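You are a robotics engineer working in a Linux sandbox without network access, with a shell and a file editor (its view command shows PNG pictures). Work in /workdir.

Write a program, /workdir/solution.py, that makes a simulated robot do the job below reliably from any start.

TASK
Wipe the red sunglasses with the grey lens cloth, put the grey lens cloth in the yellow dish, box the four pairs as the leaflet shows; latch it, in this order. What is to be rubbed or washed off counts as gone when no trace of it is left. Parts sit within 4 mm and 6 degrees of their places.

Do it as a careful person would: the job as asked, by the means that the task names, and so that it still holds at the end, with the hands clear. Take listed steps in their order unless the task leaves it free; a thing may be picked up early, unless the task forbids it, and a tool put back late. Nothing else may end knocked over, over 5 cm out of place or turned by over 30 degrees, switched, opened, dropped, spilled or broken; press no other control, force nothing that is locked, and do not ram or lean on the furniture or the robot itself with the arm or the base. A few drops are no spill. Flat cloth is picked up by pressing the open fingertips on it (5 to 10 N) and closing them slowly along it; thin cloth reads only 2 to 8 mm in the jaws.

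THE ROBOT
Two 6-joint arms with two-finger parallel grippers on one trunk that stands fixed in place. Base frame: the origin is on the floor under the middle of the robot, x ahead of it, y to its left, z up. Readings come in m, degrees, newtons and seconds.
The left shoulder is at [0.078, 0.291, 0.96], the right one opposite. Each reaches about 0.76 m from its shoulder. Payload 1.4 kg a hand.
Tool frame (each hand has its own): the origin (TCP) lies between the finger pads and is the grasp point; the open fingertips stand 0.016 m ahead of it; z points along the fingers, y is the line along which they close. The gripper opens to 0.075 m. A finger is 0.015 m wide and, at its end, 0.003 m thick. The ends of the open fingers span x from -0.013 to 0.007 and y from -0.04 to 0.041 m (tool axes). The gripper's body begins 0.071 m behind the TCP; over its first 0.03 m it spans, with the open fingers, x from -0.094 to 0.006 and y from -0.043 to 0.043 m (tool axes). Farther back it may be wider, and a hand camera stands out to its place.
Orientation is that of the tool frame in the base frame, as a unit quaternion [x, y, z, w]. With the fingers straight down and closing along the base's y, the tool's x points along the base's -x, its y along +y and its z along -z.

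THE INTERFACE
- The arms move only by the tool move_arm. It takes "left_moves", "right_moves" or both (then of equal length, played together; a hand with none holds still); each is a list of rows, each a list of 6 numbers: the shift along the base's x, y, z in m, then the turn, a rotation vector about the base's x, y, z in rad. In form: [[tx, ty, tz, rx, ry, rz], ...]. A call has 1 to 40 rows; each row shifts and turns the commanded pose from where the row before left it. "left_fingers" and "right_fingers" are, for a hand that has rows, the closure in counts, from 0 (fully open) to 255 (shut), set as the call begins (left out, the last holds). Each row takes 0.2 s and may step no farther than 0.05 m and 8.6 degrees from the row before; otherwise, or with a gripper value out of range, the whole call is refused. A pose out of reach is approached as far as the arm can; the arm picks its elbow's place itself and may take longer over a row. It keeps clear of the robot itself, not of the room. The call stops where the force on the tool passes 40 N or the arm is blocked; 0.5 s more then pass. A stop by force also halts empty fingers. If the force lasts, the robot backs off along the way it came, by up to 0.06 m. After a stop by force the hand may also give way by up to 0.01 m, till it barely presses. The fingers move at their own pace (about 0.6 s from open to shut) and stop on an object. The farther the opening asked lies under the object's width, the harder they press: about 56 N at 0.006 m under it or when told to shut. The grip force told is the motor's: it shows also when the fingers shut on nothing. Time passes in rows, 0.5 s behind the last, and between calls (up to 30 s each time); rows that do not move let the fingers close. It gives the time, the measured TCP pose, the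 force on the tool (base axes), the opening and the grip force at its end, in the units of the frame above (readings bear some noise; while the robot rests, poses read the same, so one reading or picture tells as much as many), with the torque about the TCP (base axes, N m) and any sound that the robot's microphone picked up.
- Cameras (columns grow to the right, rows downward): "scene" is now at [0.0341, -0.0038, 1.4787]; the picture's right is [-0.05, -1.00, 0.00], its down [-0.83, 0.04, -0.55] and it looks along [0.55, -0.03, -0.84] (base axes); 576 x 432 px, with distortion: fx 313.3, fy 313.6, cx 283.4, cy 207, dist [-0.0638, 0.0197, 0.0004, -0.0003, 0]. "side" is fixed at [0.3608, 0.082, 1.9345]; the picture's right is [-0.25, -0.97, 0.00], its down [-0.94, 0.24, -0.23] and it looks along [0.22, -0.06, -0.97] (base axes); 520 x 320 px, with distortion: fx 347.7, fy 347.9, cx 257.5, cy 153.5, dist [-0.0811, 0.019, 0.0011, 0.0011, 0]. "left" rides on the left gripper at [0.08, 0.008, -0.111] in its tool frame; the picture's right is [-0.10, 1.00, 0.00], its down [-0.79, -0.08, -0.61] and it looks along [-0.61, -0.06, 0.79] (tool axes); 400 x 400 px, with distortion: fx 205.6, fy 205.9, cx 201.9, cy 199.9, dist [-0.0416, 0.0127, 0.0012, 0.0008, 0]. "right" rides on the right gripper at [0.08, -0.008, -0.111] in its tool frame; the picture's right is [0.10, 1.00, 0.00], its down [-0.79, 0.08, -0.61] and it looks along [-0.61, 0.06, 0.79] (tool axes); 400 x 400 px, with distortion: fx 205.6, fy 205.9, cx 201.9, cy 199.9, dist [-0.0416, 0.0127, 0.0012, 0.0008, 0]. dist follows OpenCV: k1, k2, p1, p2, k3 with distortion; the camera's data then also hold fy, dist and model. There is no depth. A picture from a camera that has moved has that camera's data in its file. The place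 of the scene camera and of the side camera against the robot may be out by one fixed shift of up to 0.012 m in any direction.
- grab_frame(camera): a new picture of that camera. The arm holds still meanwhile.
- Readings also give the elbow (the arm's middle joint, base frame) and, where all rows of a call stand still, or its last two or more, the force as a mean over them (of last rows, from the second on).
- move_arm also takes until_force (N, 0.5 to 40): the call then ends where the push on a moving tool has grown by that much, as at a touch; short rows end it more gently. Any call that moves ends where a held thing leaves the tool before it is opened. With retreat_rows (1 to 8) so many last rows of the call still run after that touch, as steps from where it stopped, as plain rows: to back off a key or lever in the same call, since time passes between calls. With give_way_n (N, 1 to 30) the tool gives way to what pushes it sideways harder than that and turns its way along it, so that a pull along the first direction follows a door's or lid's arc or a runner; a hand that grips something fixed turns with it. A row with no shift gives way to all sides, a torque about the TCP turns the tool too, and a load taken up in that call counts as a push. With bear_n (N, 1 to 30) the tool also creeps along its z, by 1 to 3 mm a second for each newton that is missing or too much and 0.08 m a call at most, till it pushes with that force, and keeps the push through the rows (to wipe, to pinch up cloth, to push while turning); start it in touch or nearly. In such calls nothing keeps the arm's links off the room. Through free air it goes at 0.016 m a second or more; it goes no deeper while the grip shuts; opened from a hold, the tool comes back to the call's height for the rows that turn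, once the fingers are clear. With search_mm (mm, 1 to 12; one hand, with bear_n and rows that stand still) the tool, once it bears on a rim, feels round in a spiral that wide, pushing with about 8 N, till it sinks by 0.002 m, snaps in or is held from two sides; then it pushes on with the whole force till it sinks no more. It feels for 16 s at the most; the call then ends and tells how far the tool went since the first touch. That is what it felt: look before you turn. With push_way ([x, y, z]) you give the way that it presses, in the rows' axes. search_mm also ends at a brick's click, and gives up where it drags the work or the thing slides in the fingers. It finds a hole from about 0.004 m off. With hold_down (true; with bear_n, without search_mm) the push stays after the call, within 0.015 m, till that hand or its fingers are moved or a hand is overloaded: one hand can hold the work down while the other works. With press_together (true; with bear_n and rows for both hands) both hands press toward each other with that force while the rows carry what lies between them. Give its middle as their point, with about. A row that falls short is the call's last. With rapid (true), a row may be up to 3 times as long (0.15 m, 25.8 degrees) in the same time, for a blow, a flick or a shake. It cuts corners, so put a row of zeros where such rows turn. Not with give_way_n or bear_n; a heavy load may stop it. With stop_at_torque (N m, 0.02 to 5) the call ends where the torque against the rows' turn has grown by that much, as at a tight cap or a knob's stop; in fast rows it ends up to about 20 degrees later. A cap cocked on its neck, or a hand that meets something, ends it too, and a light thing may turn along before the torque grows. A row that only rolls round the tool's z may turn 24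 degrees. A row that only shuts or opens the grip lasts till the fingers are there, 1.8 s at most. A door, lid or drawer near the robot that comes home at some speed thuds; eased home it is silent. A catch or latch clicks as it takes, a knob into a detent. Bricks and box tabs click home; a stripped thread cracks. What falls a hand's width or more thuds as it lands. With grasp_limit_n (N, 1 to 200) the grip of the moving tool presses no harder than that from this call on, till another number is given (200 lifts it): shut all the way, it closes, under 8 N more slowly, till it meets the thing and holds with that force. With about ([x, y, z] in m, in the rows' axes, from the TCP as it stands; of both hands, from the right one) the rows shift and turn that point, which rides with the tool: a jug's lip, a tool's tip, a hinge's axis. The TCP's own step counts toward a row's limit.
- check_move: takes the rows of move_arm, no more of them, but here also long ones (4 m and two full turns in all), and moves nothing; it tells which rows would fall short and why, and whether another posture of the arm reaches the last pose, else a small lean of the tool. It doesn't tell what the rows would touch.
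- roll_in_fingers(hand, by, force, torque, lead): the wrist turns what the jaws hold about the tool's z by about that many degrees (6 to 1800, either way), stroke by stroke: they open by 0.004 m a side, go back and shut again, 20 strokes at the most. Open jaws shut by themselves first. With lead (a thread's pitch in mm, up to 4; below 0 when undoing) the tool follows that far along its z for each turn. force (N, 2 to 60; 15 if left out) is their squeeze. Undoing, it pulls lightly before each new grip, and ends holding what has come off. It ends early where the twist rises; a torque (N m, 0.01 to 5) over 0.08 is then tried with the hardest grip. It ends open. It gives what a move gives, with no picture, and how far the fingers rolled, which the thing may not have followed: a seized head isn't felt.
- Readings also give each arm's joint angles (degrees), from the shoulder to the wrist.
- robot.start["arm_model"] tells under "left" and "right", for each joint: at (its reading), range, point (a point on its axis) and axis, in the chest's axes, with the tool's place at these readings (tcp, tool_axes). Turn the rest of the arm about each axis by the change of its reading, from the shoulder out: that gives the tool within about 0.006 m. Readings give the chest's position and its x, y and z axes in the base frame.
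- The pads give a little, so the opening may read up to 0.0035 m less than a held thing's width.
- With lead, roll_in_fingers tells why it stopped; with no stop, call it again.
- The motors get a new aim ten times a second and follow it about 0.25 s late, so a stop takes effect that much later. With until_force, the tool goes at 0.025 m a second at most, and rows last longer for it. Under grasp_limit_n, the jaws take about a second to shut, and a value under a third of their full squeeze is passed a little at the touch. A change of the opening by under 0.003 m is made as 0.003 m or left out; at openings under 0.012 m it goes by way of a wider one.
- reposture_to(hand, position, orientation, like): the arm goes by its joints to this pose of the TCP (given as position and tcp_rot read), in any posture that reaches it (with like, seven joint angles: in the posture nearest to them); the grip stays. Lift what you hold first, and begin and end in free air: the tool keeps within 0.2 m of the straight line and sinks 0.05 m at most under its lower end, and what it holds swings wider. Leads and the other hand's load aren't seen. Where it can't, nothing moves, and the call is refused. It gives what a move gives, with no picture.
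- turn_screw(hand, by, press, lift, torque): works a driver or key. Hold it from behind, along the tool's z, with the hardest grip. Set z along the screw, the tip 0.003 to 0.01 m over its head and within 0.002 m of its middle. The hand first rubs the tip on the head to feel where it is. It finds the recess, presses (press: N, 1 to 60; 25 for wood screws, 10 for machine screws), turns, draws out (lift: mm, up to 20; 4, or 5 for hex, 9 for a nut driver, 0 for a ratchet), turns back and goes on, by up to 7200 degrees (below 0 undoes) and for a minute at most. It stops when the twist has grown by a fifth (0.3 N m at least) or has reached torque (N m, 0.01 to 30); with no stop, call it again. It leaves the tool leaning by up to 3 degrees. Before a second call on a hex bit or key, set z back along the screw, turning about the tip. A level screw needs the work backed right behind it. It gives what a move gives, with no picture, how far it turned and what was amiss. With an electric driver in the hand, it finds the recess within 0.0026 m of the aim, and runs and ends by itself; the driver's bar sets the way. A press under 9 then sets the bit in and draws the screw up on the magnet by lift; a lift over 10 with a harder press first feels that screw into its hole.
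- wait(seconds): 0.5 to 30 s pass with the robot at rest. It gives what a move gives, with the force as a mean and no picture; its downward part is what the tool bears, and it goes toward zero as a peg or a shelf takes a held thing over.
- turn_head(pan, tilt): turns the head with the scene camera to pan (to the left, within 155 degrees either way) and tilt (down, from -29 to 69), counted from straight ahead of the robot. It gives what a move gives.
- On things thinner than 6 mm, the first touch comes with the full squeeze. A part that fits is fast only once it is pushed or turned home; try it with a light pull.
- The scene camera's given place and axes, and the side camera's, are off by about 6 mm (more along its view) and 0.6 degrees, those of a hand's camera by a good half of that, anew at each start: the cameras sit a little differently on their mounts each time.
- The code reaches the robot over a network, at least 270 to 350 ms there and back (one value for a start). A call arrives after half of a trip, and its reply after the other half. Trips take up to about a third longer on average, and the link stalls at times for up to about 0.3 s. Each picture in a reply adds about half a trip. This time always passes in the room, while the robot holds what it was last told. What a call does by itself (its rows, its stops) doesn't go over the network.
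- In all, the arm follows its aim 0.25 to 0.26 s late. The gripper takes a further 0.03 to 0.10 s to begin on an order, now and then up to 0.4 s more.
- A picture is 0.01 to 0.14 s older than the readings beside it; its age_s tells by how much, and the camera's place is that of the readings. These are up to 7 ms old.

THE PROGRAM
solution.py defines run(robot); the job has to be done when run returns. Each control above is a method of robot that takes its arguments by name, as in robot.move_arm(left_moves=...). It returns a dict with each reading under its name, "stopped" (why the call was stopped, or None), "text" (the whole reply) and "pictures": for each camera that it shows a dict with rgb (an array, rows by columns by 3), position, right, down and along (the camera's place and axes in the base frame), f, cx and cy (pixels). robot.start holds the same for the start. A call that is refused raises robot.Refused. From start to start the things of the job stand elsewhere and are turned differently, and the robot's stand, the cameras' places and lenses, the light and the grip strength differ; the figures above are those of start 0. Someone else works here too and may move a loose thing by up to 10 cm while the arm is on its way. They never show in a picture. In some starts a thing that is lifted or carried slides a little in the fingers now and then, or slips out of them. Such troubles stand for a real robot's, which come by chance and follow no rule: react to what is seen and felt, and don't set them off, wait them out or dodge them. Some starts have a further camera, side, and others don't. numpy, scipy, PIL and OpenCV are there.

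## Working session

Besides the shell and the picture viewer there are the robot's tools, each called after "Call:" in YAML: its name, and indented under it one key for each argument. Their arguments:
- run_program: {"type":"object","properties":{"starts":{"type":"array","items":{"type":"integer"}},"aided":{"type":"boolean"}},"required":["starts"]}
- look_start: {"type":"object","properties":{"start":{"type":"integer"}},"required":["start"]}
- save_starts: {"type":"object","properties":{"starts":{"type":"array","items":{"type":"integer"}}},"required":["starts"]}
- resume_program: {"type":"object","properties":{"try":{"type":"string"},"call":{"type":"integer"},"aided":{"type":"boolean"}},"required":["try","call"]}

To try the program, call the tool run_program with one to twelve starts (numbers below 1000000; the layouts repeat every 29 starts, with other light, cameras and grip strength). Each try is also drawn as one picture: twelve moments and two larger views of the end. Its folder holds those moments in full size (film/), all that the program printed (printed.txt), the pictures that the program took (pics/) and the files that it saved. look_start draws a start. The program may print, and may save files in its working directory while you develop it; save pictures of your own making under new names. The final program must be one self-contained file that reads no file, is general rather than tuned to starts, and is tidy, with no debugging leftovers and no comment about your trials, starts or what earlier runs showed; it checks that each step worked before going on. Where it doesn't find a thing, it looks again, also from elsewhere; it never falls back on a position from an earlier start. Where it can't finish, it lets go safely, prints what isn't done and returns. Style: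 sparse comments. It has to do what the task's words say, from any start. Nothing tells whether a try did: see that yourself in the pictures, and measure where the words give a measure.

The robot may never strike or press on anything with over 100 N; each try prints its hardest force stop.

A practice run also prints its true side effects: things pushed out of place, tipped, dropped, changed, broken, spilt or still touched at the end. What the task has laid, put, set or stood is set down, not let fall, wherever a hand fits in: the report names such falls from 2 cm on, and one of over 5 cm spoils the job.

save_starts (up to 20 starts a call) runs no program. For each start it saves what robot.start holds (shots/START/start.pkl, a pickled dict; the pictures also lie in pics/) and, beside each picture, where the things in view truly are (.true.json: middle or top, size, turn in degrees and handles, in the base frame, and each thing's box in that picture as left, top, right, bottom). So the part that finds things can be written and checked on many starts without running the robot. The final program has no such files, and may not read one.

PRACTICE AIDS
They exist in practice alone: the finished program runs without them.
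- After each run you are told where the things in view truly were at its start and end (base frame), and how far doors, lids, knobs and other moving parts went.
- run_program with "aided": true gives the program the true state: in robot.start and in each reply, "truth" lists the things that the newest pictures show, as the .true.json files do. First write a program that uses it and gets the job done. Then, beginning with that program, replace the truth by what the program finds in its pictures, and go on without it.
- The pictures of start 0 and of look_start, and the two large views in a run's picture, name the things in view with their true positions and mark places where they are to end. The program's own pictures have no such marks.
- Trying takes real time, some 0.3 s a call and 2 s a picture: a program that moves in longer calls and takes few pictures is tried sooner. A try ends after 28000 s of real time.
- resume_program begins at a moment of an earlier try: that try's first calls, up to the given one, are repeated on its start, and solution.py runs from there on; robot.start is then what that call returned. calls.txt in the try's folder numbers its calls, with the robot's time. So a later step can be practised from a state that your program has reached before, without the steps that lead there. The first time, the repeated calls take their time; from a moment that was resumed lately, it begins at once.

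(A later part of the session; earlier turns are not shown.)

```bash
cd /workdir && sed -n 316,342p src/f_job.py && cat src/a_arm.py
```

```text
            for strokes in (ALONG, ACROSS):
                for side in sides:
                    self.rub(side, strokes)
            sides = self.smudged()
            if not sides:
                break
        else:
            print("Not sure: something on the red pair's lenses still looks like a mark, and doesn't rub off.")
        wiper.go(self.over_lens(0, 0.02, 0.13), hand([0.34, -0.2, 1.05], 60, 45))
        self.put_back(holder)

    def hand_over(self):
        giver, taker, tip = self.right, self.left, np.array([0.34, 0, 1.1])
        taker.go(hand(tip + [0, 0.13, -0.04], -85, 78), width=OPEN)
        giver.go(hand(tip, 85, 80) @ TIP, within=0.003)
        for offset in ([0, 0.018, -0.045], [0, 0.03, -0.055], [0, 0.005, -0.05], [0, 0.04, -0.025]):
            taker.go(hand(tip + offset, -85, 78), speed=0.08, within=0.003)
            taker.grip(0, hold=5, grasp_limit_n=200)
            P('handover', offset, taker.width, giver.width)  #D
            if EMPTY < taker.width < 0.004:
                giver.held, taker.held = None, CLOTH
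                giver.grip(0.02)
                giver.go(giver.tcp @ shift(z=-0.09), speed=0.08)
                self.park(giver)
                return
            taker.grip(OPEN)
        raise Failed("the cloth didn't pass from hand to hand")
from contextlib import suppress
from functools import partial
from itertools import product

import cv2
import numpy as np
from scipy import ndimage
from scipy.optimize import least_squares  #D
from scipy.spatial.transform import Rotation

UP = np.array([0.0, 0.0, 1.0])
JOINTS = [0, 1, 3, 4, 5, 6]
OPEN, EMPTY = 0.075, 0.0006
READY = np.radians([20, 40, 80, 40, 90, 0])
WRIST = np.array([-0.0445, 0.0, -0.168])
STIFFNESS = np.array([80.0, 80.0, 80.0, 10.0, 10.0, 10.0])
SCATTER = np.radians([0.1, 0.13, 0.3, 0.16, 0.11, 0.25])
PLAY = np.radians([0.17, 0.13, 0.03, 0.05, 0.09, 0.06])
STRETCHES = np.radians([76, 68, 58, 46])


class Failed(Exception):
    pass


def rot(v):
    return cv2.Rodrigues(np.asarray(v, float))[0]


def rotvec(R):
    return Rotation.from_matrix(R[:3, :3]).as_rotvec()


def pose(p=(0, 0, 0), R=None):
    T = np.eye(4)
    T[:3, 3] = p
    if R is not None:
        T[:3, :3] = R[:3, :3]
    return T


def shift(x=0.0, y=0.0, z=0.0):
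    return pose((x, y, z))


def turn(axis, degrees):
    return pose(R=rot(np.eye(3)["xyz".index(axis)] * np.radians(degrees)))


def inv(T):
    return pose(-T[:3, :3].T @ T[:3, 3], T[:3, :3].T)


def apply(T, points):
    return np.asarray(points, float) @ T[:3, :3].T + T[:3, 3]


def hand(p, yaw=0.0, pitch=0.0, spin=0.0):
    """Fingers down, leaned by pitch toward the heading yaw, then spun about their own axis."""
    return pose(p) @ turn("z", yaw) @ turn("y", -pitch) @ turn("z", spin) @ turn("y", 180)


def blend(A, B, s):
    return pose(A[:3, 3] + s * (B[:3, 3] - A[:3, 3]), rot(s * rotvec(B[:3, :3] @ A[:3, :3].T)) @ A[:3, :3])


def gap(A, B):
    """Shift and rotation vector that lead from pose A to pose B."""
    return np.r_[B[:3, 3] - A[:3, 3], rotvec(B[:3, :3] @ A[:3, :3].T)]


def norm(v):
    return float(np.linalg.norm(v))


def displaced(T, error):
    return pose(T[:3, 3] + error[:3], rot(error[3:6]) @ T[:3, :3])


def weights(T, point):
    """Turns a small gap of the pose T into the miss of one of its points, with height and turn counting less."""
    lever = np.cross(np.eye(3), T[:3, :3] @ point).T
    return np.diag([1, 1, 0.6, 0.04, 0.04, 0.04]) @ np.block([[np.eye(3), lever], [np.zeros((3, 3)), np.eye(3)]])


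class Arm:
    """One arm, commanded through its joints so that their friction can be led."""

    def __init__(self, robot, side):
        self.robot, self.side, self.sign = robot, side, 1 if side == "left" else -1
        self.other, self.mount, self.held, self.adrift = None, None, None, False
        model = robot.start["arm_model"][side]
        chest = pose(robot.start["chest position"], np.array(robot.start["chest axes"]).T)
        self.points = apply(chest, model["point"])[JOINTS]
        axes = (np.array(model["axis"]) @ chest[:3, :3].T)[JOINTS]
        self.axes = axes / np.linalg.norm(axes, axis=1)[:, None]
        self.zero = np.radians(model["at"])[JOINTS]
        self.limits = np.radians(model["range"])[JOINTS]
        self.limits[2, 0] = np.radians(18)
        self.tool = chest @ pose(model["tcp"], Rotation.from_matrix(np.array(model["tool_axes"]).T).as_matrix())
        self.band = np.radians([[-0.52, -1.6, -1.5, -1.4, -1.05, -0.85], [0.55, 1.2, 0.8, 1.4, 1.05, 0.85]])
        self.way, self.extra = np.zeros(6), np.zeros((2, 6))
        self.command, self.q = self.motors(robot.start)
        self.q_command = self.ik(self.command, self.q)[0]
        self.read(robot.start)
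        self.flaw = np.zeros(self.flaws(self.q).shape[1])

    def chain(self, q):
        T, points, axes = np.eye(4), [], []
        for p, a, angle in zip(self.points, self.axes, q - self.zero):
            points.append(apply(T, p))
            axes.append(T[:3, :3] @ a)
            R = rot(a * angle)
            T = T @ pose(p - R @ p, R)
        return T @ self.tool, np.array(points), np.array(axes)

    def fk(self, q):
        return self.chain(q)[0]

    def jacobian(self, q):
        T, points, axes = self.chain(q)
        return T, np.r_[np.cross(axes, T[:3, 3] - points).T, axes.T]

    def ik(self, goal, q, margin=0.0):
        weight = np.array([1, 1, 1, 0.1, 0.1, 0.1])
        for _ in range(50):
            T, J = self.jacobian(q)
            e, J = gap(T, goal) * weight, J * weight[:, None]
            if norm(e) < 2e-5:
                break
            step = np.linalg.solve(J.T @ J + 1e-5 * np.eye(6), J.T @ e)
            q = np.clip(q + step * min(1, 0.3 / np.abs(step).max()), self.limits[:, 0] + margin, self.limits[:, 1] - margin)
        return q, norm(e)

    def flaws(self, q):
        """How each unknown error of the arm, of unit spread, moves the true tool off the read one."""
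        T, J = self.jacobian(q)
        columns = [J * [0.015, 0.015, 0.02, 0.035, 0.035, 0.035], J * 0.006 * np.sin(2 * q), J * 0.006 * np.cos(2 * q)]
        for frame, length, angle in ((pose(self.points[0]), 0.006, 0.02), (T, 0.002, 0.008)):
            axes = frame[:3, :3]
            columns += [length * np.r_[axes, np.zeros((3, 3))], angle * np.r_[np.cross(axes.T, T[:3, 3] - frame[:3, 3]).T, axes]]
        columns += [np.eye(6)[:, [0, 1, 5]] * [0.014, 0.014, 0.02] * max(0, bend - q[2]) for bend in STRETCHES]
        return np.concatenate(columns, axis=1)

    def placed(self, q):
        return displaced(self.fk(q), self.flaws(q) @ self.flaw)

    @property
    def tcp(self):
        return self.placed(self.q)

    def solve(self, goal, q):
        """Joint readings at which the true tool is at the goal."""
        error = self.flaws(q) @ self.flaw
        for share in (1, 0.5, 0.5, 0):
            q, miss = self.ik(displaced(goal, -error), q, 0.05)
            error += share * (self.flaws(q) @ self.flaw - error)
        return q, miss

    def reaches(self, goal, elbow=45):
        q, miss = self.solve(goal, READY)
        return miss < 0.001 and q[2] > np.radians(elbow) and (np.abs(q[[3, 5]]) < np.radians([78, 112])).all()

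    def bulge(self, q):
        """Rim of the wrist motor's housing, in the tool frame."""
        T, points, _ = self.chain(q)
        out = unit(apply(inv(T), points[4]) - WRIST)
        angle = np.linspace(0, 2 * np.pi, 20)[:, None]
        return WRIST + 0.093 * out + 0.032 * (np.cos(angle) * UP + np.sin(angle) * np.cross(out, UP))

    def motors(self, reply):
        read = pose(reply[self.side + "_position"], Rotation.from_quat(reply[self.side + "_tcp_rot"]).as_matrix())
        q = np.radians(reply[self.side + "_joint angles"])[JOINTS]
        T, J = self.jacobian(q)
        weight = np.array([8, 8, 8, 0.6, 0.6, 0.6])
        J = J * weight[:, None]
        return read, q + np.linalg.solve(J.T @ J + np.eye(6), J.T @ (gap(T, read) * weight))

    def read(self, reply):
        """The links trail their motors by the play of the gears."""
        q = self.motors(reply)[1]
        low, high = self.band * self.drag(q)
        pull = (2 * (self.q_command - q) - low - high) / (high - low - 2 * PLAY)
        self.q = q - PLAY * np.clip(np.clip((q - self.q) / PLAY, 2 * pull - 1, 2 * pull + 1), -1, 1)
        self.force = np.array(reply[self.side + "_contact_force"])  #D
        self.width = reply[self.side + "_grip_width"]

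    def send(self, commands, hold=0, width=None, **options):
        rows = []
        for q in commands:
            goal = self.fk(q)
            step = gap(self.command, goal)
            n = int(max(norm(step[:3]) / 0.048, norm(step[3:]) / 0.145)) + 1
            rows += [(step / n).tolist()] * n
            self.command, self.q_command = goal, q
        rows += [[0.0] * 6] * hold
        if width is not None:
            options[self.side + "_fingers"] = int(round(255 * (1 - width / OPEN)))
        for i in range(0, len(rows), 40):
            reply = self.robot.move_arm(**{self.side + "_moves": rows[i:i + 40]}, **options)
            self.read(reply)
            self.other.read(reply)
            if reply["stopped"] or "out of reach" in reply["text"]:
                self.command, self.q_command, self.way = self.fk(self.q), self.q, np.zeros(6)
                self.adrift = self.other.adrift = True
                raise Failed(reply["stopped"] or "the %s arm fell short" % self.side)
            if any(arm.held and arm.width < EMPTY for arm in (self, self.other)):
                raise Failed("a hand has lost what it held")

    def resync(self):
        """Finds the command again after a stop, from where the joints rest when led both ways."""
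        middle, lags = self.q, []
        for q in (middle + 0.04, middle - 0.04, middle + 0.04):
            self.follow(np.linspace(self.q, q, 4)[1:], learn=False)
            lags.append(self.q - q)
        P('resync', self.side, np.degrees(lags).round(2))  #D
        self.q_command = self.q_command + np.mean(lags[1:], axis=0)
        self.command, self.adrift = self.fk(self.q_command), False

    def drag(self, q):
        """Friction of each joint as a share of its band; the shoulder's grows with the reach."""
        _, points, axes = self.chain(q)
        lever = abs(np.cross(axes[1], points[2:].mean(0) - points[1])[2])
        return np.array([1, 0.19 + 3.1 * lever, 1, 1, 1, 1])

    def follow(self, path, hold=3, learn=True, **options):
        commands, last = [], self.q
        lead, run = self.q_command - self.q, np.zeros(6)
        for q in path:
            moving = np.abs(q - last) > np.radians(0.08)
            way = np.where(moving, np.sign(q - last), self.way)
            turned = way != self.way
            run = np.where(turned, 0, run) + np.abs(q - last) * moving
            edge = np.where(way > 0, self.band[1], self.band[0]) * self.drag(q)
            lead = np.where(turned | (run > np.radians(2)), 0.95 * edge, lead)
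            self.way, last = way, np.where(moving, q, last)
            commands.append(np.clip(last + lead, self.limits[:, 0] + 0.02, self.limits[:, 1] - 0.02))
        self.send(commands, hold, **options)
        self.extra[:] = 0
        if learn and hold:
            for j in np.flatnonzero(run > np.radians(1)):
                k = int(self.way[j] > 0)
                lag = self.way[j] * np.clip(self.way[j] * (self.q_command[j] - self.q[j]), 0.002, 0.05)
                self.band[k, j] += 0.2 * (lag / self.drag(self.q)[j] - self.band[k, j])
            self.note_lag(self.way * (run > np.radians(1)) * [0.2, 0.1, 0.7, 0.1, 0.1, 0.1])

    def edges(self):
        """The leads at which the joints begin to turn, down and up, in the present posture."""
        return self.band * self.drag(self.q) + self.extra

    def note_lag(self, way):
        low, high = self.edges()
        excess = np.abs(way) * (self.q_command - self.q - np.where(way > 0, high, low))
        self.extra = np.clip(self.extra + excess * np.where([way < 0, way > 0], 1, [0.5, 0, 0.6, 0.3, 0.5, 0]), -0.035, 0.035)

    def plan(self, goals, speed):
        path, start, q = [], self.tcp, self.q
        for goal in goals:
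            step = gap(start, goal)
            n = int(max(norm(step[:3]), 0.22 * norm(step[3:])) / (0.2 * speed)) + 1
            for s in np.arange(1, n + 1) / n:
                q, miss = self.solve(blend(start, goal, s), q)
                path.append(q)
            start = goal
            if miss > max(0.003, 0.1 * speed):
                raise Failed("the %s hand can't reach %s" % (self.side, goal[:3, 3].round(2)))
        return path

    def go(self, *goals, within=None, speed=0.15, **options):
        self.follow(self.plan(goals, speed), **options)
        if within:
            self.settle(goals[-1], within)

    def creep(self, goal, point=(0, 0, 0), speed=0.04, learn=True):
        """A short, exact move of a point of the tool. Each joint that turns adds scatter, so as few turn as will do."""
        start, step, weight = self.q, np.zeros(6), weights(goal, point)
        for _ in range(2):
            T = self.placed(start + step)
            J = weight @ np.array([gap(T, self.placed(start + step + bit)) for bit in 0.001 * np.eye(6)]).T / 0.001
            wanted = weight @ gap(T, goal) + J @ step
            steps = [free * np.linalg.lstsq(J * free, wanted, rcond=1e-6)[0] for free in np.array(list(product((0, 1), repeat=6)))]
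            step = min(steps, key=lambda s: norm(J @ s - wanted) ** 2 + norm(J * (SCATTER * (s != 0) + 0.02 * np.abs(s))) ** 2)
        low, high = self.edges()
        middle, half = (low + high) / 2, (high - low) / 2
        room, self.way = np.maximum(half - 0.015, 0), np.sign(step)
        stiction = 1 + 0.2 * np.exp(-np.abs(step) / 0.015)
        lead = middle + np.where(step, self.way * half * stiction, np.clip(self.q_command - start - middle, -room, room))
        self.send(start + lead + np.linspace(0, step, int(norm(gap(self.tcp, goal)[:3]) / (0.2 * speed)) + 2)[1:], 2)
        P('      creep', np.degrees(step).round(2), np.degrees(self.q - start - step).round(2), mm(weight @ gap(goal, self.tcp)))  #D
        if learn:
            self.note_lag(0.5 * np.where(np.abs(self.q - start) > 0.005, np.sign(self.q - start), self.way))

    def lifted(self, goal, height):
        """The pose from which the shoulder alone lowers the tool onto the goal."""
        way = self.jacobian(self.q)[1][:, 1]
        return displaced(goal, way * height / way[2])

    def settle(self, goal, within, point=(0, 0, 0), slack=0.0):
        """Creeps till the point is at its goal, or up to slack higher or lower; tells whether it was there already."""
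        for k in range(7):
            aim = self.lifted(goal, np.clip(apply(self.tcp, point)[2] - apply(goal, point)[2], -slack, slack))
            error = weights(aim, point) @ gap(aim, self.tcp)
            if norm(error[:3]) < within * (1 + k / 8) and norm(error[3:]) < 0.002:
                break
            self.creep(aim if abs(error[2]) < within / 2 else goal, point)
        return k == 0

    def grip(self, width, hold=3, **options):
        self.send([], hold, width, **options)

    def load(self, force):
        """Joint lead that makes the tool push with this force."""
        return self.jacobian(self.q)[1][:3].T @ np.asarray(force, float) / STIFFNESS

    def push(self, force, rows=4, hold=2, **options):
        lead = self.load(force)
        way = np.clip(lead / 0.01, -1, 1)
        goal = self.q + lead + np.abs(way) * np.where(way > 0, self.band[1], self.band[0]) * self.drag(self.q)
        self.way = np.zeros(6)
        self.send(np.linspace(self.q_command, goal, rows + 1)[1:], hold, **options)
```

```bash
cd /workdir && cat src/b_view.py src/c_models.py src/d_scene.py
```

```text
class View:
    """A picture with its lens; poses passed in are those of a thing in the camera's frame."""

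    def __init__(self, picture):
        axes = np.array([picture["right"], picture["down"], picture["along"]]).T
        self.pose = pose(picture["position"], Rotation.from_matrix(axes).as_matrix())
        self.focal = np.array([picture["f"], picture.get("fy", picture["f"])])
        self.centre = np.array([picture["cx"], picture["cy"]])
        self.dist = np.array(picture.get("dist", np.zeros(5)), float)
        self.rgb = cv2.GaussianBlur(np.asarray(picture["rgb"], np.float32), (0, 0), 0.6)
        self.free = np.ones(self.rgb.shape[:2], np.float32)

    def project(self, points):
        depth = np.maximum(points[..., 2], 0.01)
        x, y = np.clip(points[..., 0] / depth, -2, 2), np.clip(points[..., 1] / depth, -2, 2)
        k1, k2, p1, p2, k3 = self.dist
        r = x * x + y * y
        s = 1 + r * (k1 + r * (k2 + r * k3))
        bent = np.stack([x * s + 2 * p1 * x * y + p2 * (r + 2 * x * x), y * s + p1 * (r + 2 * y * y) + 2 * p2 * x * y], -1)
        return bent * self.focal + self.centre

    def rays(self, pixels):
        flat = ((np.asarray(pixels, float) - self.centre) / self.focal).reshape(-1, 1, 2)
        flat = cv2.undistortPoints(flat, np.eye(3), self.dist)[:, 0]
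        return np.c_[flat, np.ones(len(flat))]

    def on_plane(self, pixels, height):
        rays = self.rays(pixels) @ self.pose[:3, :3].T
        return self.pose[:3, 3] + rays * (height - self.pose[2, 3]) / rays[:, 2:]


def sample(image, pixels):
    flat = np.asarray(pixels, np.float32).reshape(-1, pixels.shape[-2], 2)
    values = cv2.remap(image, flat[..., 0], flat[..., 1], cv2.INTER_LINEAR)
    return values.reshape(pixels.shape[:-1] + image.shape[2:])


def unit(v):
    return v / (np.linalg.norm(v, axis=-1, keepdims=True) + 1e-12)


def nudge(v):
    return pose(v[:3], rot(v[3:6]))


def flat(v):
    return shift(*v[:3]) @ pose(R=rot(UP * v[3]))


def strip(a, b, inward, tone, count):
    """Rows of point, direction, inward direction and colour weights along a straight edge."""
    a, b = np.array(a, float), np.array(b, float)
    s = (np.arange(count)[:, None] + 0.8) / (count + 0.6)
    return np.c_[a + s * (b - a), np.tile(np.r_[unit(b - a), inward, tone], (count, 1))]


def moved(T, edges):
    return np.c_[apply(T, edges[:, :3]), edges[:, 3:6] @ T[:3, :3].T, edges[:, 6:9] @ T[:3, :3].T, edges[:, 9:]]


def in_sight(points, eye, blocks):
    way = eye - points
    t = (blocks.reshape(1, -1, 2, 3) - (points + 0.0005 * unit(way))[:, None, None]) / (way[:, None, None] + 1e-12)
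    enter, leave = t.min(2).max(-1), t.max(2).min(-1)
    return ~((enter < leave) & (leave > 0) & (enter < 1)).any(1)


def find_edges(view, edges, reach, masked=True):
    """Searches across each edge for the step up into its colour."""
    at = view.project(edges[:, :3])
    along = unit(view.project(edges[:, :3] + 0.001 * edges[:, 3:6]) - at)
    normal = np.c_[-along[:, 1], along[:, 0]]
    normal *= np.sign(((view.project(edges[:, :3] + 0.001 * edges[:, 6:9]) - at) * normal).sum(1))[:, None]
    offsets = np.arange(-reach - 1.5, reach + 1.6, 0.5)
    pixels = at[:, None] + offsets[:, None] * normal[:, None]
    level = (sample(view.rgb, pixels) * edges[:, None, 9:12]).sum(-1)
    free = sample(view.free if masked else np.ones_like(view.free), pixels) > 0.99
    step, offsets = (level[:, 4:] - level[:, :-4]) * (free[:, 4:] & free[:, :-4]), offsets[2:-2]
    peaks = step[:, 1:-1] * ((step[:, 1:-1] >= step[:, :-2]) & (step[:, 1:-1] >= step[:, 2:]))
    k = 1 + (peaks * (1 - 0.4 * (offsets[1:-1] / reach) ** 2)).argmax(1)
    a, b, c = (step[np.arange(len(k)), k + i] for i in (-1, 0, 1))
    offset = offsets[k] + 0.25 * (a - c) / np.minimum(a - 2 * b + c, -1e-6)
    shown = free[:, free.shape[1] // 2] & (edges[:, 2] > 0.02)
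    found = shown & (b > 5) & (b >= np.maximum(a, c)) & (np.minimum(a, c) > 0)
    return shown, found, at + offset[:, None] * normal, normal


class Fit:
    """Robust fit of the numbers that place a model's edges, under a Gaussian prior."""

    def __init__(self, view, model, mean, cov, reaches, start=None, visible=None, masked=True):
        x, info = np.array(mean if start is None else start, float), np.linalg.inv(cov)
        for reach in reaches:
            edges = model(x)
            shown, found, target, normal = find_edges(view, edges, reach, masked)
            if visible:
                shown &= visible(x)
            found &= shown

            def misfit(x):
                return ((view.project(model(x)[found, :3]) - target[found]) * normal[found]).sum(1)

            r = misfit(x)
            J = np.array([(misfit(x + 1e-5 * e) - r) / 1e-5 for e in np.eye(len(x))]).T
            step = np.zeros(len(x))
            for scale in np.geomspace(reach / 2, reach / 4, 6):
                weighted = J.T / (1 + ((r + J @ step) / scale) ** 2) ** 2
                step = -np.linalg.solve(weighted @ J + info, weighted @ r + info @ (x - mean))
            x = x + step
        self.x, self.cov, self.shown = x, np.linalg.inv(weighted @ J + info), shown
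        self.good = found.copy()
        self.good[found] = np.abs(r + J @ step) < 1
        self.count, self.share = self.good.sum(), self.good.sum() / max(shown.sum(), 1)


def likeliest(view, model, mean, cov, shown):
    """A start for a fit: draws from the prior, bred toward the most contrast along the edges."""
    edges = model(mean)
    shown = shown & (sample(view.free, view.project(edges[:, :3])) > 0.5) & (edges[:, 2] > 0.02)
    if not shown.any():
        return mean
    edges, root = edges[shown], np.linalg.cholesky(cov)
    at = view.project(edges[:, :3])
    inward = unit(view.project(edges[:, :3] + 0.001 * edges[:, 6:9]) - at)
    J = np.array([(view.project(model(mean + 0.01 * e)[shown, :3]) - at) / 0.01 for e in root.T])
    random = np.random.default_rng(0)
    draws = np.r_[np.zeros((1, len(mean))), random.normal(size=(3000, len(mean)))]
    for blur in (4, 3, 2, 1.5):
        image = cv2.GaussianBlur(view.rgb, (0, 0), blur)
        pixels = at + np.tensordot(draws, J, 1)
        step = ((sample(image, pixels + blur * inward) - sample(image, pixels - blur * inward)) * edges[:, 9:]).sum(-1)
        score = (np.clip(step / 20, -0.3, 1) * sample(view.free, pixels)).sum(1) - 0.1 * (draws ** 2).sum(1)
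        best = draws[np.argsort(-score)[:40]]
        a, b, c = best[random.integers(40, size=(3, 800))]
        draws = np.r_[best, a + 0.5 * (b - c)]
    return mean + root @ best[0]


TONES = {"red": (1, -1, 0), "white": (1, 0.3, -0.3), "orange": (0.8, 0.2, -1), "green": (-1, 1.3, -0.3),
         "brown": (0.9, 0, -1), "pale": (0, 0, 1), "dark": (-0.25, -0.35, -0.4)}
HUES = {"red": (1.0, -0.05), "orange": (0.53, -0.85), "green": (-0.75, -0.66)}
SLOTS = {"red": -0.069, "white": -0.023, "orange": 0.023, "green": 0.069}
BOX_X, BOX_Y, BOX_TOP, BOX_FLOOR, BOX_INSIDE = 0.0962, 0.088, 0.031, 0.006, 0.082
LID_PIVOT, CLASP_PIVOT, SHUT_TOP = shift(0.098, 0, 0.032), shift(-0.0974, 0, 0.0402), 0.059
BOARD_X, BOARD_Y, BOARD_THICK = 0.1034, 0.45, 0.005
FINGER_BACK = np.array([[7.1, 2.2, 12.4], [7.9, 6.6, -15.3], [8.6, 13.9, -35.1], [8.2, 20.4, -49.6], [8.8, 21.4, -53.9]]) / 1000
FINGER_FIN = np.array([[-2.7, 0, 15.7], [-15.9, 0, 1.9], [-26.5, 0, -14.9], [-41.1, 0, -37.7]]) / 1000
SHAPES = {
    "red": dict(rim=(41.3, 22.8, 30.7, 20.9, 3.3, -0.8, 2.9, 0.2), wrap=(-8.4, 0.6, 4.2, 0.5), gauge=(1.6, 0.4),
                bridge=(-8.5, 31.6, 34.2, 2.2), temple=(6.6, 76.8, 30.6, 98.0, -1.3, -2.6, 133.2, -5.4, -26.3)),
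    "white": dict(rim=(41.4, 22.2, 30.2, 21.2, 3.4, -0.6, 3.2, 0.7), wrap=(-8.9, 2.8, 2.8, 0.5), gauge=(1.5, 0.6),
                  bridge=(-8.4, 32.0, 33.8, 2.4), temple=(6.6, 76.8, 30.6, 98.0, -1.3, -2.6, 133.2, -5.4, -26.3)),
    "orange": dict(rim=(35.4, 22.2, 25.6, 20.6, 2.4, -1.4, 3.5, 0.2), wrap=(-6.4, 2.8, 1.2, 0.4), gauge=(1.7, 0.4),
                   bridge=(-6.3, 32.3, 32.3, 2.0), temple=(4.6, 65.4, 30.9, 98.6, -1.1, -2.7, 129.8, -5.2, -25.5)),
    "green": dict(rim=(41.2, 22.1, 30.6, 20.2, 3.4, -2.3, 4.5, 1.0), wrap=(-8.7, 1.2, 3.8, 0.6), gauge=(1.5, 0.5),
                  bridge=(-8.0, 31.5, 40.4, 1.9), temple=(6.6, 76.8, 30.6, 98.0, -1.3, -2.6, 133.2, -5.4, -26.3)),
}


def finger_edges(width):
    edges = []
    for s in (-1, 1):
        back, fin = ((line + [0, width / 2, 0]) * [1, s, 1] for line in (FINGER_BACK, FINGER_FIN))
        edges += [strip(a, b, [0, -s, 0], TONES["dark"], n) for a, b, n in zip(back, back[1:], (10, 8, 8, 4))]
        edges += [strip(a, b, [0, s, 0], TONES["dark"], n) for a, b, n in zip(fin, fin[1:], (4, 10, 8))]
        edges.append(strip(back[0] - [0, s * 0.0014, 0], back[0] - [0, s * 0.0008, 0], -UP, TONES["dark"], 3))
    return np.concatenate(edges)


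def box_edges():
    X, Y, top, floor = BOX_X, BOX_Y, BOX_TOP, BOX_FLOOR
    brown, edges = TONES["brown"], []
    for s in (-1, 1):
        inside, outside = s * BOX_INSIDE, s * Y
        for colour, x in SLOTS.items():
            tone = TONES["pale" if colour == "white" else colour]
            edges += [strip([x + 0.005 + s * 0.011, -0.04, floor], [x + 0.005 + s * 0.011, 0.04, floor], [-s, 0, 0], tone, 10),
                      strip([x - 0.006, s * 0.04, floor], [x + 0.016, s * 0.04, floor], [0, -s, 0], tone, 4),
                      strip([x - 0.014, outside, top], [x + 0.014, outside, top], [0, -s, 0], tone, 5),
                      strip([x - 0.014, inside, 0.01], [x + 0.014, inside, 0.01], UP, tone, 3)]
            for end in (x - 0.014, x + 0.014):
                inward = [np.sign(x - end), 0, 0]
                edges += [strip([end, outside, top], [end, inside, top], inward, tone, 2),
                          strip([end, inside, 0.03], [end, inside, 0.014], inward, tone, 3)]
        edges += [strip([s * 0.0927, -0.08, top], [s * 0.0927, 0.08, top], [s, 0, 0], brown, 12),
                  strip([-0.088, outside, 0.0005], [0.088, outside, 0.0005], UP, brown, 12)]
    edges.append(strip([-X, -0.08, 0.0007], [-X, 0.08, 0.0007], UP, brown, 16))
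    return np.concatenate(edges)


def board_edges(eye):
    X, Y, pale = BOARD_X, BOARD_Y, TONES["pale"]
    low = -BOARD_THICK if eye[0] < -X else 0
    edges = [strip([-X, -Y, low], [-X, Y, low], [1, 0, 0], pale, 70)]
    for s in (-1, 1):
        edges += [strip([X, s * 0.1, 0], [X, s * Y, 0], [-1, 0, 0], pale, 25),
                  strip([-X, s * Y, 0], [X, s * Y, 0], [0, -s, 0], pale, 12)]
    return np.concatenate(edges)


def shut_edges(eye):
    """The outline of the shut box as seen from the eye."""
    half, middle, axes = np.array([BOX_X, BOX_Y, SHUT_TOP / 2]), UP * SHUT_TOP / 2, np.eye(3)
    facing = {(i, s): s * (eye - middle)[i] > half[i] for i in range(3) for s in (-1, 1)}
    edges = []
    for (i, s), seen in facing.items():
        for (j, t), also in facing.items():
            if i != j and seen and not also:
                centre, span = middle + half * (s * axes[i] + t * axes[j]), 0.9 * half * axes[3 - i - j]
                edges.append(strip(centre - span, centre + span, -t * axes[j], TONES["brown"], int(200 * norm(span))))
    return np.concatenate(edges)


def clasp_edges(angle):
    dark = TONES["dark"]
    edges = [strip([-0.002, y, -0.002], [-0.003, y, -0.026], [0, -np.sign(y), 0], dark, 8) for y in (-0.0128, 0.0128)]
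    edges.append(strip([-0.005, -0.011, -0.03], [-0.005, 0.011, -0.03], UP, dark, 8))
    return moved(CLASP_PIVOT @ turn("y", np.degrees(angle)), np.concatenate(edges))


BOX_EDGES = box_edges()
BOX_WALLS = np.array([[x - 0.002, -BOX_Y, 0, x + 0.002, BOX_Y, 0.0305] for x in (-0.0945, 0.0945)]
                     + [[-BOX_X, y - 0.002, 0, BOX_X, y + 0.002, 0.0305] for y in (-0.086, 0.086)]
                     + [[x - 0.001, -BOX_Y, 0, x + 0.001, BOX_Y, 0.029] for x in (-0.046, 0, 0.046)]
                     + [[0.1, -BOX_Y, 0.02, 0.13, BOX_Y, 0.2]])


class Scene:
    """Kalman filter over the box, the board under it and the errors of both arms."""

    def __init__(self, arms):
        self.arms, n = arms, len(arms[0].flaw)
        self.part = {arm.side: slice(7 + i * n, 7 + (i + 1) * n) for i, arm in enumerate(arms)}
        self.x, self.cov = np.zeros(7 + 2 * n), np.eye(7 + 2 * n)
        self.shut = False

    def assume(self, indices, values, spreads):
        self.x[indices] = values
        self.cov[indices, :] = self.cov[:, indices] = 0
        self.cov[indices, indices] = np.square(spreads)

    @property
    def box(self):
        return flat(self.x[:4])

    @property
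    def board(self):
        return flat(self.x[[4, 5, 2, 6]])

    def update(self, arm, view):
        """Takes in a picture of a hand's camera; the box is sought farther off if it isn't where it was."""
        for doubt in (0.0003, 0.004, 0.012):
            self.match(arm, view, doubt)
            if not view.box_missed:
                break

    def match(self, arm, view, doubt):
        prior, A = self.cov.copy(), np.zeros((13, len(self.x)))
        prior[[0, 1, 3], [0, 1, 3]] += np.square([doubt, doubt, 6 * doubt])
        A[:6, self.part[arm.side]] = arm.flaws(arm.q)
        A[6:, :7] = np.eye(7)
        unsteady = np.arange(-3 * len(STRETCHES), 0) + self.part[arm.side].stop
        prior[unsteady, unsteady] += A[:, unsteady].any(0) * (0.35 + 300 * doubt) ** 2
        mean, reading = A @ self.x, arm.fk(arm.q)
        cov = A @ prior @ A.T + np.diag([0.0004] * 3 + [0.002] * 3 + [1e-5] * 7) ** 2
        board = board_edges(apply(inv(self.board), view.pose[:3, 3]))
        box = shut_edges(apply(inv(self.box), view.pose[:3, 3])) if self.shut else BOX_EDGES
        blocks = np.array([[-0.095, -0.086, 0.002, 0.095, 0.086, 0.057]]) if self.shut else BOX_WALLS

        def camera(x):
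            return displaced(reading, x) @ arm.mount

        def world(x):
            return np.r_[moved(flat(x[6:10]), box), moved(flat(x[[10, 11, 8, 12]]), board)]

        def model(x):
            return moved(inv(camera(x)), world(x))

        def visible(x):
            T = inv(flat(x[6:10]))
            points, eye = apply(T, world(x)[:, :3]), apply(T, camera(x)[:3, 3])
            clear = in_sight(points, eye, blocks)
            clear[:len(box)] &= norm(eye[:2]) < max(0.24, 1.8 * eye[2])
            return clear

        start = likeliest(view, model, mean, cov, visible(mean))
        fit = Fit(view, model, mean, cov, (8, 5, 3, 2), start, visible)
        gain = prior @ A.T @ np.linalg.inv(cov)
        good, shown = fit.good[:len(box)].sum(), fit.shown[:len(box)].sum()
        view.box_seen = good >= 20 and good > (0.42 + 8 * doubt) * shown
        view.box_missed = shown >= 45 and not view.box_seen
        if fit.count >= 15 and fit.share > 0.45 and not view.box_missed:
            self.x = self.x + gain @ (fit.x - mean)
            self.cov = prior - gain @ (cov - fit.cov) @ gain.T
            view.pose = camera(fit.x)
            for each in self.arms:
                each.flaw = self.x[self.part[each.side]]
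        else:
            view.pose = camera(mean)
        fit.edges, fit.surprise, fit.box = model(fit.x), fit.x - mean, (good, shown)  #D
        view.fit, view.doubt = fit, doubt  #D

    def register(self, view):
        """Corrects the place of a fixed camera by the box and the board that it shows."""
        board = board_edges(apply(inv(self.board), view.pose[:3, 3]))
        edges = np.r_[moved(self.box, BOX_EDGES), moved(self.board, board)]
        shown = in_sight(apply(inv(self.box), edges[:, :3]), apply(inv(self.box), view.pose[:3, 3]), BOX_WALLS)
        mean, cov, given = np.zeros(6), np.diag([0.01, 0.01, 0.012, 0.01, 0.01, 0.01]) ** 2, view.pose

        def model(x):
            return moved(inv(given @ nudge(x)), edges[shown])

        fit = Fit(view, model, mean, cov, (4, 3, 2), likeliest(view, model, mean, cov, True))
        view.pose = given @ nudge(fit.x)
        fit.edges = model(fit.x); view.fit = fit  #D


def mask(view, points):
    """Shuts out the part of the picture that these points, in the base frame, span."""
    points = apply(inv(view.pose), points)
    if (points[:, 2] > 0.02).all():
        cv2.fillConvexPoly(view.free, cv2.convexHull(np.round(view.project(points)).astype(np.int32)), 0)


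def corners(block):
    return np.array([[x, y, z] for x in block[0::3] for y in block[1::3] for z in block[2::3]])


def mask_gripper(view, mount, width):
    T = inv(mount)
    body = np.array([[x, y, z] for x in (-0.09, 0.01) for y in (-0.062, 0.062) for z in (-0.056, -0.09)])
    parts = [body] + [(np.r_[FINGER_BACK, FINGER_FIN] + [0, width / 2, 0]) * [1, s, 1] for s in (-1, 1)]
    for points in parts:
        hull = cv2.convexHull(np.round(view.project(apply(T, points))).astype(np.int32))
        cv2.fillConvexPoly(view.free, hull, 0)
    view.free[int(view.project(apply(T, [0, 0, -0.085]))[1]):] = 0
    view.free = cv2.erode(view.free, np.ones((5, 5), np.uint8))


def fit_mount(pictures, arm):
    """The camera's true place on the gripper, from the outline of the open fingers in the mean of its pictures."""
    view = View(dict(pictures[-1], rgb=np.mean([picture["rgb"] for picture in pictures], axis=0)))
    given, edges = inv(arm.fk(arm.q)) @ view.pose, finger_edges(arm.width)
    mean, cov = np.zeros(6), np.diag([0.0025, 0.0025, 0.004, 0.004, 0.004, 0.004]) ** 2

    def model(x):
        return moved(inv(given @ nudge(x)), edges)

    fit = Fit(view, model, mean, cov, (4, 3, 2), likeliest(view, model, mean, cov, True))
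    P('mount', fit.count, mm((given @ nudge(fit.x))[:3, 3]))  #D
    if fit.share < 0.6:
        raise Failed("the %s camera doesn't show its fingers" % arm.side)
    return given @ nudge(fit.x)
```

```bash
cd /workdir && cat src/e_pair.py src/dev.py; cat exp/full.py; ls exp tools
```

```text
def tube(points, thick, tall):
    """Rows of middle, half span, half thickness and half height along a bent rod."""
    points = np.array(points, float)
    ones = np.ones(len(points) - 1)
    return np.c_[(points[1:] + points[:-1]) / 2, np.diff(points, axis=0) / 2, thick * ones, tall * ones] / 1000


def rim_line(shape, count=28):
    y0, z0, wide, high, square, skew, taper, flatten = shape["rim"]
    angle = np.linspace(0, 2 * np.pi, count + 1)
    c, s = np.cos(angle), np.sin(angle)
    r = (np.abs(c) ** (square + flatten * s) + np.abs(s) ** (square + flatten * s)) ** (-1 / (square + flatten * s))
    y, z = y0 + (wide + taper * r * s) * r * c + skew * r * s, z0 + high * r * s
    front, slope, bow, lean = shape["wrap"]
    return np.c_[front + slope * y / 50 + bow * (y / 50) ** 2 + lean * r * s, y, z]


def frame_tubes(shape, folds):
    """The front and both temples; folds are the angles of the temple on the -y and the +y side."""
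    rim, (thick, brow) = rim_line(shape), shape["gauge"]
    gauge = thick + brow * np.clip((rim[1:, 2] + rim[:-1, 2] - 50) / 34, 0, 1)
    x, low, high, bar = shape["bridge"]
    rows = [tube(np.linspace([x, -7, z], [x, 7, z], 4), bar, bar) for z in (low, high)]
    rows += [tube(rim * [1, s, 1], gauge, gauge) for s in (-1, 1)]
    hinge, bend, tip = np.reshape(shape["temple"], (3, 3))
    line = np.r_[np.linspace([4, 0, 0], bend, 17), np.linspace(bend, tip, 7)[1:]]
    for s, fold in zip((-1, 1), folds):
        rows.append(tube((hinge + line @ rot(-UP * fold).T) * [1, s, 1], np.r_[[1.1] * 16, [1.7] * 6], np.linspace(2.9, 1.8, 22)))
    return np.concatenate(rows)


def outline(tubes, T, tone):
    """The two edges that each tube shows to a camera in whose frame the tubes have the pose T."""
    along, size = unit(tubes[:, 3:6]), tubes[:, [6, 6, 7]]
    across = unit(np.cross(along, tubes[:, :3] - inv(T)[:3, 3]))
    out, tones = size * unit(size * across), np.tile(tone, (len(tubes), 1))
    return moved(T, np.r_[np.c_[tubes[:, :3] + out, along, -across, tones], np.c_[tubes[:, :3] - out, along, across, tones]])


def uncovered(view, edges, tubes, T):
    """Which edges have none of the tubes right beside them in the picture."""
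    at = view.project(edges[:, :3])
    probe = at - 1.5 * unit(view.project(edges[:, :3] + 0.001 * edges[:, 6:9]) - at)
    a, b = (view.project(apply(T, tubes[:, :3] + s * tubes[:, 3:6])) for s in (-1, 1))
    sides = view.project(outline(tubes, T, UP)[:, :3]).reshape(2, -1, 2)
    way = probe[:, None] - a
    s = np.clip((way * (b - a)).sum(-1) / (((b - a) ** 2).sum(-1) + 1e-9), 0, 1)
    distance = np.linalg.norm(way - s[..., None] * (b - a), axis=-1)
    return (distance > np.linalg.norm(sides[0] - sides[1], axis=1) / 2).all(1)


def stain(view, colour, size=31):
    """Where the picture is of this colour against its surroundings."""
    around = cv2.medianBlur(view.rgb.astype(np.uint8), size)
    level = np.log(view.rgb + 8) - np.log(around + 8.0)
    chroma = level[..., [0, 2]] - level[..., 1:2]
    if colour == "white":
        return (level.min(-1) > 0.1) & (level[..., 1] > 0.2) & (np.abs(chroma).max(-1) < 0.25)
    a, b = HUES[colour]
    return chroma @ [a, b] - 2 * np.abs(chroma @ [-b, a]) > 0.12


def scan(view, marks, centre, spans, step=0.008):
    """The level pose (x, y, z, yaw) near centre that lays coloured marks best on their colours, and its mean miss."""
    maps = {c: cv2.distanceTransform((~stain(view, c)).astype(np.uint8), cv2.DIST_L2, 3) for c in marks}
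    T = inv(view.pose).astype(np.float32)

    def mesh(spans, step):
        axes = [np.arange(-span, span + 1e-6, pace) for span, pace in zip(spans, (step, step, 10 * step))]
        return np.stack(np.meshgrid(axes[0], axes[1], [0], axes[2]), -1).reshape(-1, 4)

    def misses(poses, cap):
        total = []
        for colour, points in marks.items():
            spot = np.exp(1j * poses[:, 3:]) * (points[:, 0] + 1j * points[:, 1])
            world = np.stack([spot.real, spot.imag, 0 * spot.real + points[:, 2]], -1) + poses[:, None, :3]
            pixels = view.project(world.astype(np.float32) @ T[:3, :3].T + T[:3, 3])
            total.append(np.where(sample(view.free, pixels) > 0.99, np.minimum(sample(maps[colour], pixels) / cap, 1), 0.6))
        return np.concatenate(total, axis=1).mean(1)

    poses = np.array([centre])
    for spans, step, cap in ((spans, step, 8), ((step, step, 10 * step), step / 4, 3)):
        poses = (poses[:6, None] + mesh(spans, step)).reshape(-1, 4)
        cost = np.concatenate([misses(poses[i:i + 4000], cap) for i in range(0, len(poses), 4000)])
        poses = poses[np.argsort(cost)]
    return poses[0], cost.min()


def box_marks():
    return {colour: np.array([[x + 0.007, y, BOX_FLOOR] for y in np.linspace(-0.036, 0.036, 5)]
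                             + [[x + dx, y, BOX_TOP] for dx in (-0.01, 0.01) for y in (-0.085, 0.085)])
            for colour, x in SLOTS.items()}


def dish_middle(view, height):
    """The middle of the yellow dish, if all of it shows."""
    r, g, b = np.moveaxis(view.rgb + 8, -1, 0)
    yellow = cv2.morphologyEx(((g > 1.7 * b) & (g > 0.8 * r) & (g < 1.1 * r)).astype(np.uint8), cv2.MORPH_OPEN, np.ones((3, 3)))
    for contour in sorted(cv2.findContours(yellow, cv2.RETR_EXTERNAL, cv2.CHAIN_APPROX_NONE)[0], key=cv2.contourArea)[::-1]:
        points = view.on_plane(contour[:, 0], height + 0.012)[:, :2].astype(np.float32)
        middle, size, _ = cv2.minAreaRect(points)
        if np.allclose(sorted(size), [0.16, 0.19], atol=0.03) and cv2.contourArea(points) > 0.02:
            return np.r_[middle, height]


def clasp_is_shut(view, box):
    def model(x):
        return moved(inv(view.pose) @ box @ shift(*x[:3]), clasp_edges(x[3]))

    fit = Fit(view, model, np.zeros(4), np.diag([0.0007, 0.002, 0.0007, 0.1]) ** 2, (6, 4, 3, 2))
    view.fit = fit; fit.edges = model(fit.x)  #D
    return fit.count >= 14 and fit.x[3] < np.radians(4)


def lens_points(y, z):
    return np.stack([-0.009 + 0.012 * np.abs(y) + 1.68 * y * y, y, z], -1)


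def lens_map():
    """Points over the red pair's front, a millimetre apart, and which of them lie well inside the rims."""
    y, z = np.meshgrid(np.arange(-75, 76), np.arange(46))
    inside = np.zeros(y.shape, np.uint8)
    for s in (-1, 1):
        cv2.fillPoly(inside, [np.round(rim_line(SHAPES["red"])[:, 1:] * [s, 1] + [75, 0]).astype(np.int32)], 1)
    return lens_points(y / 1000, z / 1000), ndimage.distance_transform_edt(inside) > 4.5


# Spreads of a pair's shift, turn and two folds about a guess.
LYING = [0.004, 0.004, 0.0005, 0.003, 0.003, 0.04, 0.03, 0.03]
SEATED = [0.003, 0.003, 0.001, 0.01, 0.08, 0.04, 0.03, 0.03]
SEIZED = [0.002, 0.002, 0.002, 0.04, 0.06, 0.03, 0.03, 0.03]
HELD = [0.0005, 0.002, 0.002, 0.05, 0.006, 0.01, 0.03, 0.03]
OFFERED = [0.004, 0.004, 0.004, 0.045, 0.045, 0.045, 0.1, 0.1]
LOOSE = [0.006, 0.008, 0.005, 0.15, 0.1, 0.1, 0.1, 0.1]


class Pair:
    """A pair of sunglasses: where it stands or how it is held, and how far its temples are folded."""

    def __init__(self, colour):
        self.colour, self.shape = colour, SHAPES[colour]
        self.pose, self.home, self.in_hand, self.boxed_by, self.folds = None, None, None, None, np.zeros(2)
        self.bridge = np.array([self.shape["bridge"][0], 0, self.shape["bridge"][2]]) / 1000
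        self.opening = self.shape["temple"][0] / 1000 - self.bridge[0] - 0.0025

    def tubes(self):
        return frame_tubes(self.shape, self.folds)

    def swung(self, T):
        """A turn about the bridge."""
        return pose(self.bridge) @ T @ pose(-self.bridge)

    def grasp(self, side, pitch, height=0.003):
        return hand(self.bridge + [0, side * 0.006, height], -side * 90, pitch)

    def locate(self, view, guesses, spreads, box=None, folds=None):
        """The fit near a guess or, failing that, farther off; None if the pair doesn't show there."""
        best = None
        for wide, margin in ((spreads, 1), (np.maximum(spreads, LOOSE), 1.2)):
            for guess, angles in product(np.reshape(guesses, (-1, 4, 4)), [self.folds] if folds is None else folds):
                fit = self.fit(view, guess, angles, wide, box)
                fit.tries = 1 + (margin > 1)  #D
                if best is None or fit.count > margin * best.count:
                    best = fit
                view.fit = best  #D
                if best.share > 0.58 and best.count >= 25:
                    return best
        return best if best.share > 0.43 and best.count >= 25 else None

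    def fit(self, view, guess, folds, spreads, box):
        """Fits the pose, as a nudge about the bridge, and both folds."""
        mean, cov, tone = np.r_[np.zeros(6), folds], np.diag(spreads) ** 2, TONES[self.colour]

        def place(x):
            return guess @ self.swung(nudge(x))

        def model(x):
            return outline(frame_tubes(self.shape, x[6:]), inv(view.pose) @ place(x), tone)

        def visible(x):
            edges = model(x)
            clear = uncovered(view, edges, frame_tubes(self.shape, x[6:]), inv(view.pose) @ place(x))
            if box is not None:
                T = inv(box) @ view.pose
                clear &= in_sight(apply(T, edges[:, :3]), T[:3, 3], BOX_WALLS)
            return clear

        fit = Fit(view, model, mean, cov, (6, 4, 3, 2), likeliest(view, model, mean, cov, visible(mean)), visible)
        fit.pose, fit.folds = place(fit.x), fit.x[6:]
        fit.edges = model(fit.x)  #D
        return fit


import pickle, time, os, copy, traceback
np.set_printoptions(precision=4, suppress=True, linewidth=200)
_OUT = open('out.txt', 'w')
def P(*a): print(*a, file=_OUT, flush=True)
def mm(v): return (np.asarray(v) * 1000).round(1)
def err(A, B):
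    e = gap(A, B); return '%s mm %s deg' % (mm(e[:3]), np.degrees(e[3:]).round(1))
class Spy:
    def __init__(s, r, n0=0):
        s.r = r; s.start = r.start; s.Refused = r.Refused; s.n = n0; s.log = [dict(r.start, n=n0, call='start')]; s.truth = {}; s.job = None
        s.see(r.start)
        if 'left_position' not in s.start: s.start = dict(s.start, **s.wait(seconds=0.5))
        if 'arm_model' not in s.start: s.start = dict(s.start, arm_model=pickle.load(open('/workdir/shots/0/start.pkl', 'rb'))['arm_model'])
    def see(s, r):
        for t in r.get('truth') or []: s.truth[t['name']] = dict(t, n=s.n)
    def __getattr__(s, name):
        if name.startswith('_'): raise AttributeError(name)
        def f(**k):
            r = getattr(s.r, name)(**k); s.n += 1
            s.log.append(dict(r, n=s.n, call=name, args=k)); s.see(r)
            for c, p in (r.get('pictures') or {}).items():
                cv2.imwrite('p%04d_%s.png' % (s.n, c), p['rgb'][:, :, ::-1]); p['n'] = s.n
            ex = [l for l in r['text'].split('\n') if l and not l.startswith(('left_', 'right_', 'chest', 'head', 'clock')) and 'joints allow' not in l]
            if name != 'grab_frame' and (ex or r.get('stopped')): P('   !', s.n, name, r.get('stopped'), *ex)
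            return r
        return f
    def __reduce__(s): return (int, ())
    def dump(s): pickle.dump(s.log, open('log.pkl', 'wb'))
class _Pk(pickle.Pickler):
    def persistent_id(s, o):
        if isinstance(o, type) and _G.get(o.__name__) is o and o.__module__ == _Pk.__module__: return o.__name__
class _Up(pickle.Unpickler):
    def persistent_load(s, n): return _G[n]
_G = globals()
def keep(spy, obj, name):
    _Pk(open('state_%s.pkl' % name, 'wb')).dump((spy.n, obj)); P('== state', name, 'call', spy.n)
def show(job, view, tag, pair=None):
    r = job.robot; s = 2; fit = view.fit
    im = cv2.resize(np.clip(view.rgb, 0, 255).astype(np.uint8)[:, :, ::-1], None, fx=s, fy=s, interpolation=cv2.INTER_CUBIC)
    im = (255 * (im / 255.) ** .7).astype(np.uint8)
    for (u, v), g, sh in zip(view.project(fit.edges[:, :3]), fit.good, fit.shown):
        if sh: cv2.circle(im, (int((u + .5) * s), int((v + .5) * s)), 1, (0, 255, 0) if g else (255, 0, 255), -1)
    cv2.imwrite('f%04d_%s.jpg' % (r.n, tag + (pair.colour if tag == 'spot' else '')), im)
    o = '%d %s %d/%.2f' % (r.n, tag, fit.count, fit.share)
    if hasattr(fit, 'surprise'): o += ' box %d/%d' % fit.box + ' surprise %s %s box %s' % (mm(fit.surprise[:3]), np.degrees(fit.surprise[3:6]).round(1), job.scene.x[:4])
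    if tag == 'scene' and view.doubt > .001: o += ' DOUBT %s %s' % (view.doubt, view.box_missed)
    if getattr(fit, 'tries', 1) > 1: o += ' TRIES %d' % fit.tries
    if pair:
        T = inv(job.scene.box) @ fit.pose
        o += ' %s rel box %s %s folds %s' % (pair.colour, mm(T[:3, 3]), np.degrees(rotvec(T)).round(1), np.degrees(fit.folds).round())
        o += ' | ' + truth(job, pair.colour)
    P(o)
def truth(job, c):
    t = job.robot.truth; g = t.get(c + ' sunglasses'); b = t.get('sunglasses box')
    if not g or not b: return ''
    return 'TRUE(%d) %s yaw %.1f tilt %s folds %s' % (g['n'] - job.robot.n, mm(np.array(g['centre']) - b['centre'] + [0, 0, .016]), g['yaw'] + 90, g['tilt'], [(t.get('%s sunglasses %s temple' % (c, k)) or {}).get('now') for k in ('left', 'right')])
def resume(robot, path):
    n, job = _Up(open('/workdir/runs/' + path, 'rb')).load(); r = Spy(robot, n)
    job.robot = job.left.robot = job.right.robot = r
    return r, job
def lidtruth(job):
    t = job.robot.truth; n = job.robot.n
    return ' '.join('%s(%d) %s' % (k.split()[-1], t[k]['n'] - n, t[k].get('now', (t[k]['centre'], t[k].get('yaw'), t[k].get('tilt')))) for k in ('sunglasses box lid', 'brass clasp', 'sunglasses box', 'padded display board') if k in t)

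def drive(robot, path=None, first=0, last=99, skip=()):
    r, J = resume(robot, path) if path else (Spy(robot), None)
    try:
        J = J or Job(r)
        for k, (name, step) in list(enumerate(J.steps()))[first:last]:
            if k in skip: continue
            if not J.attempt(step): P('NOT DONE', name); break
            keep(r, J, 'step%d' % (k + 1))
        else: P('ALL DONE')
        J.finish(); J.picture('scene')
    except Exception: P(traceback.format_exc())
    finally: r.dump()
def run(robot): drive(robot)
exp:
box.py
ctl.py
data2.py
fr.py
full.py
leaf.py
map.py
pick.py
sweep.py
t1.py
t2.py
t3.py
t4.py
t5.py
t6.py
t7.py
t8.py
t9.py

tools:
boxcal.py
boxcal2.py
boxcal3.py
calls.py
cam.py
clasp.py
ed.py
findtest.py
fine.py
fingercal.py
foldik.py
free.py
fric.py
fric2.py
fric3.py
fric4.py
gl0.py
glfit.py
heldtrue.py
jerr.py
jl.py
kf.py
kin.py
kincal.py
lag.py
lagfit.py
layers.py
leaf0.py
leaf1.py
leaf2.py
leaf3.py
leaf4.py
lib.py
lidik.py
meet.py
meet2.py
plot.py
prints.py
reach.py
replay.py
scenetest.py
seat.py
t.py
truths.py
up.py
```

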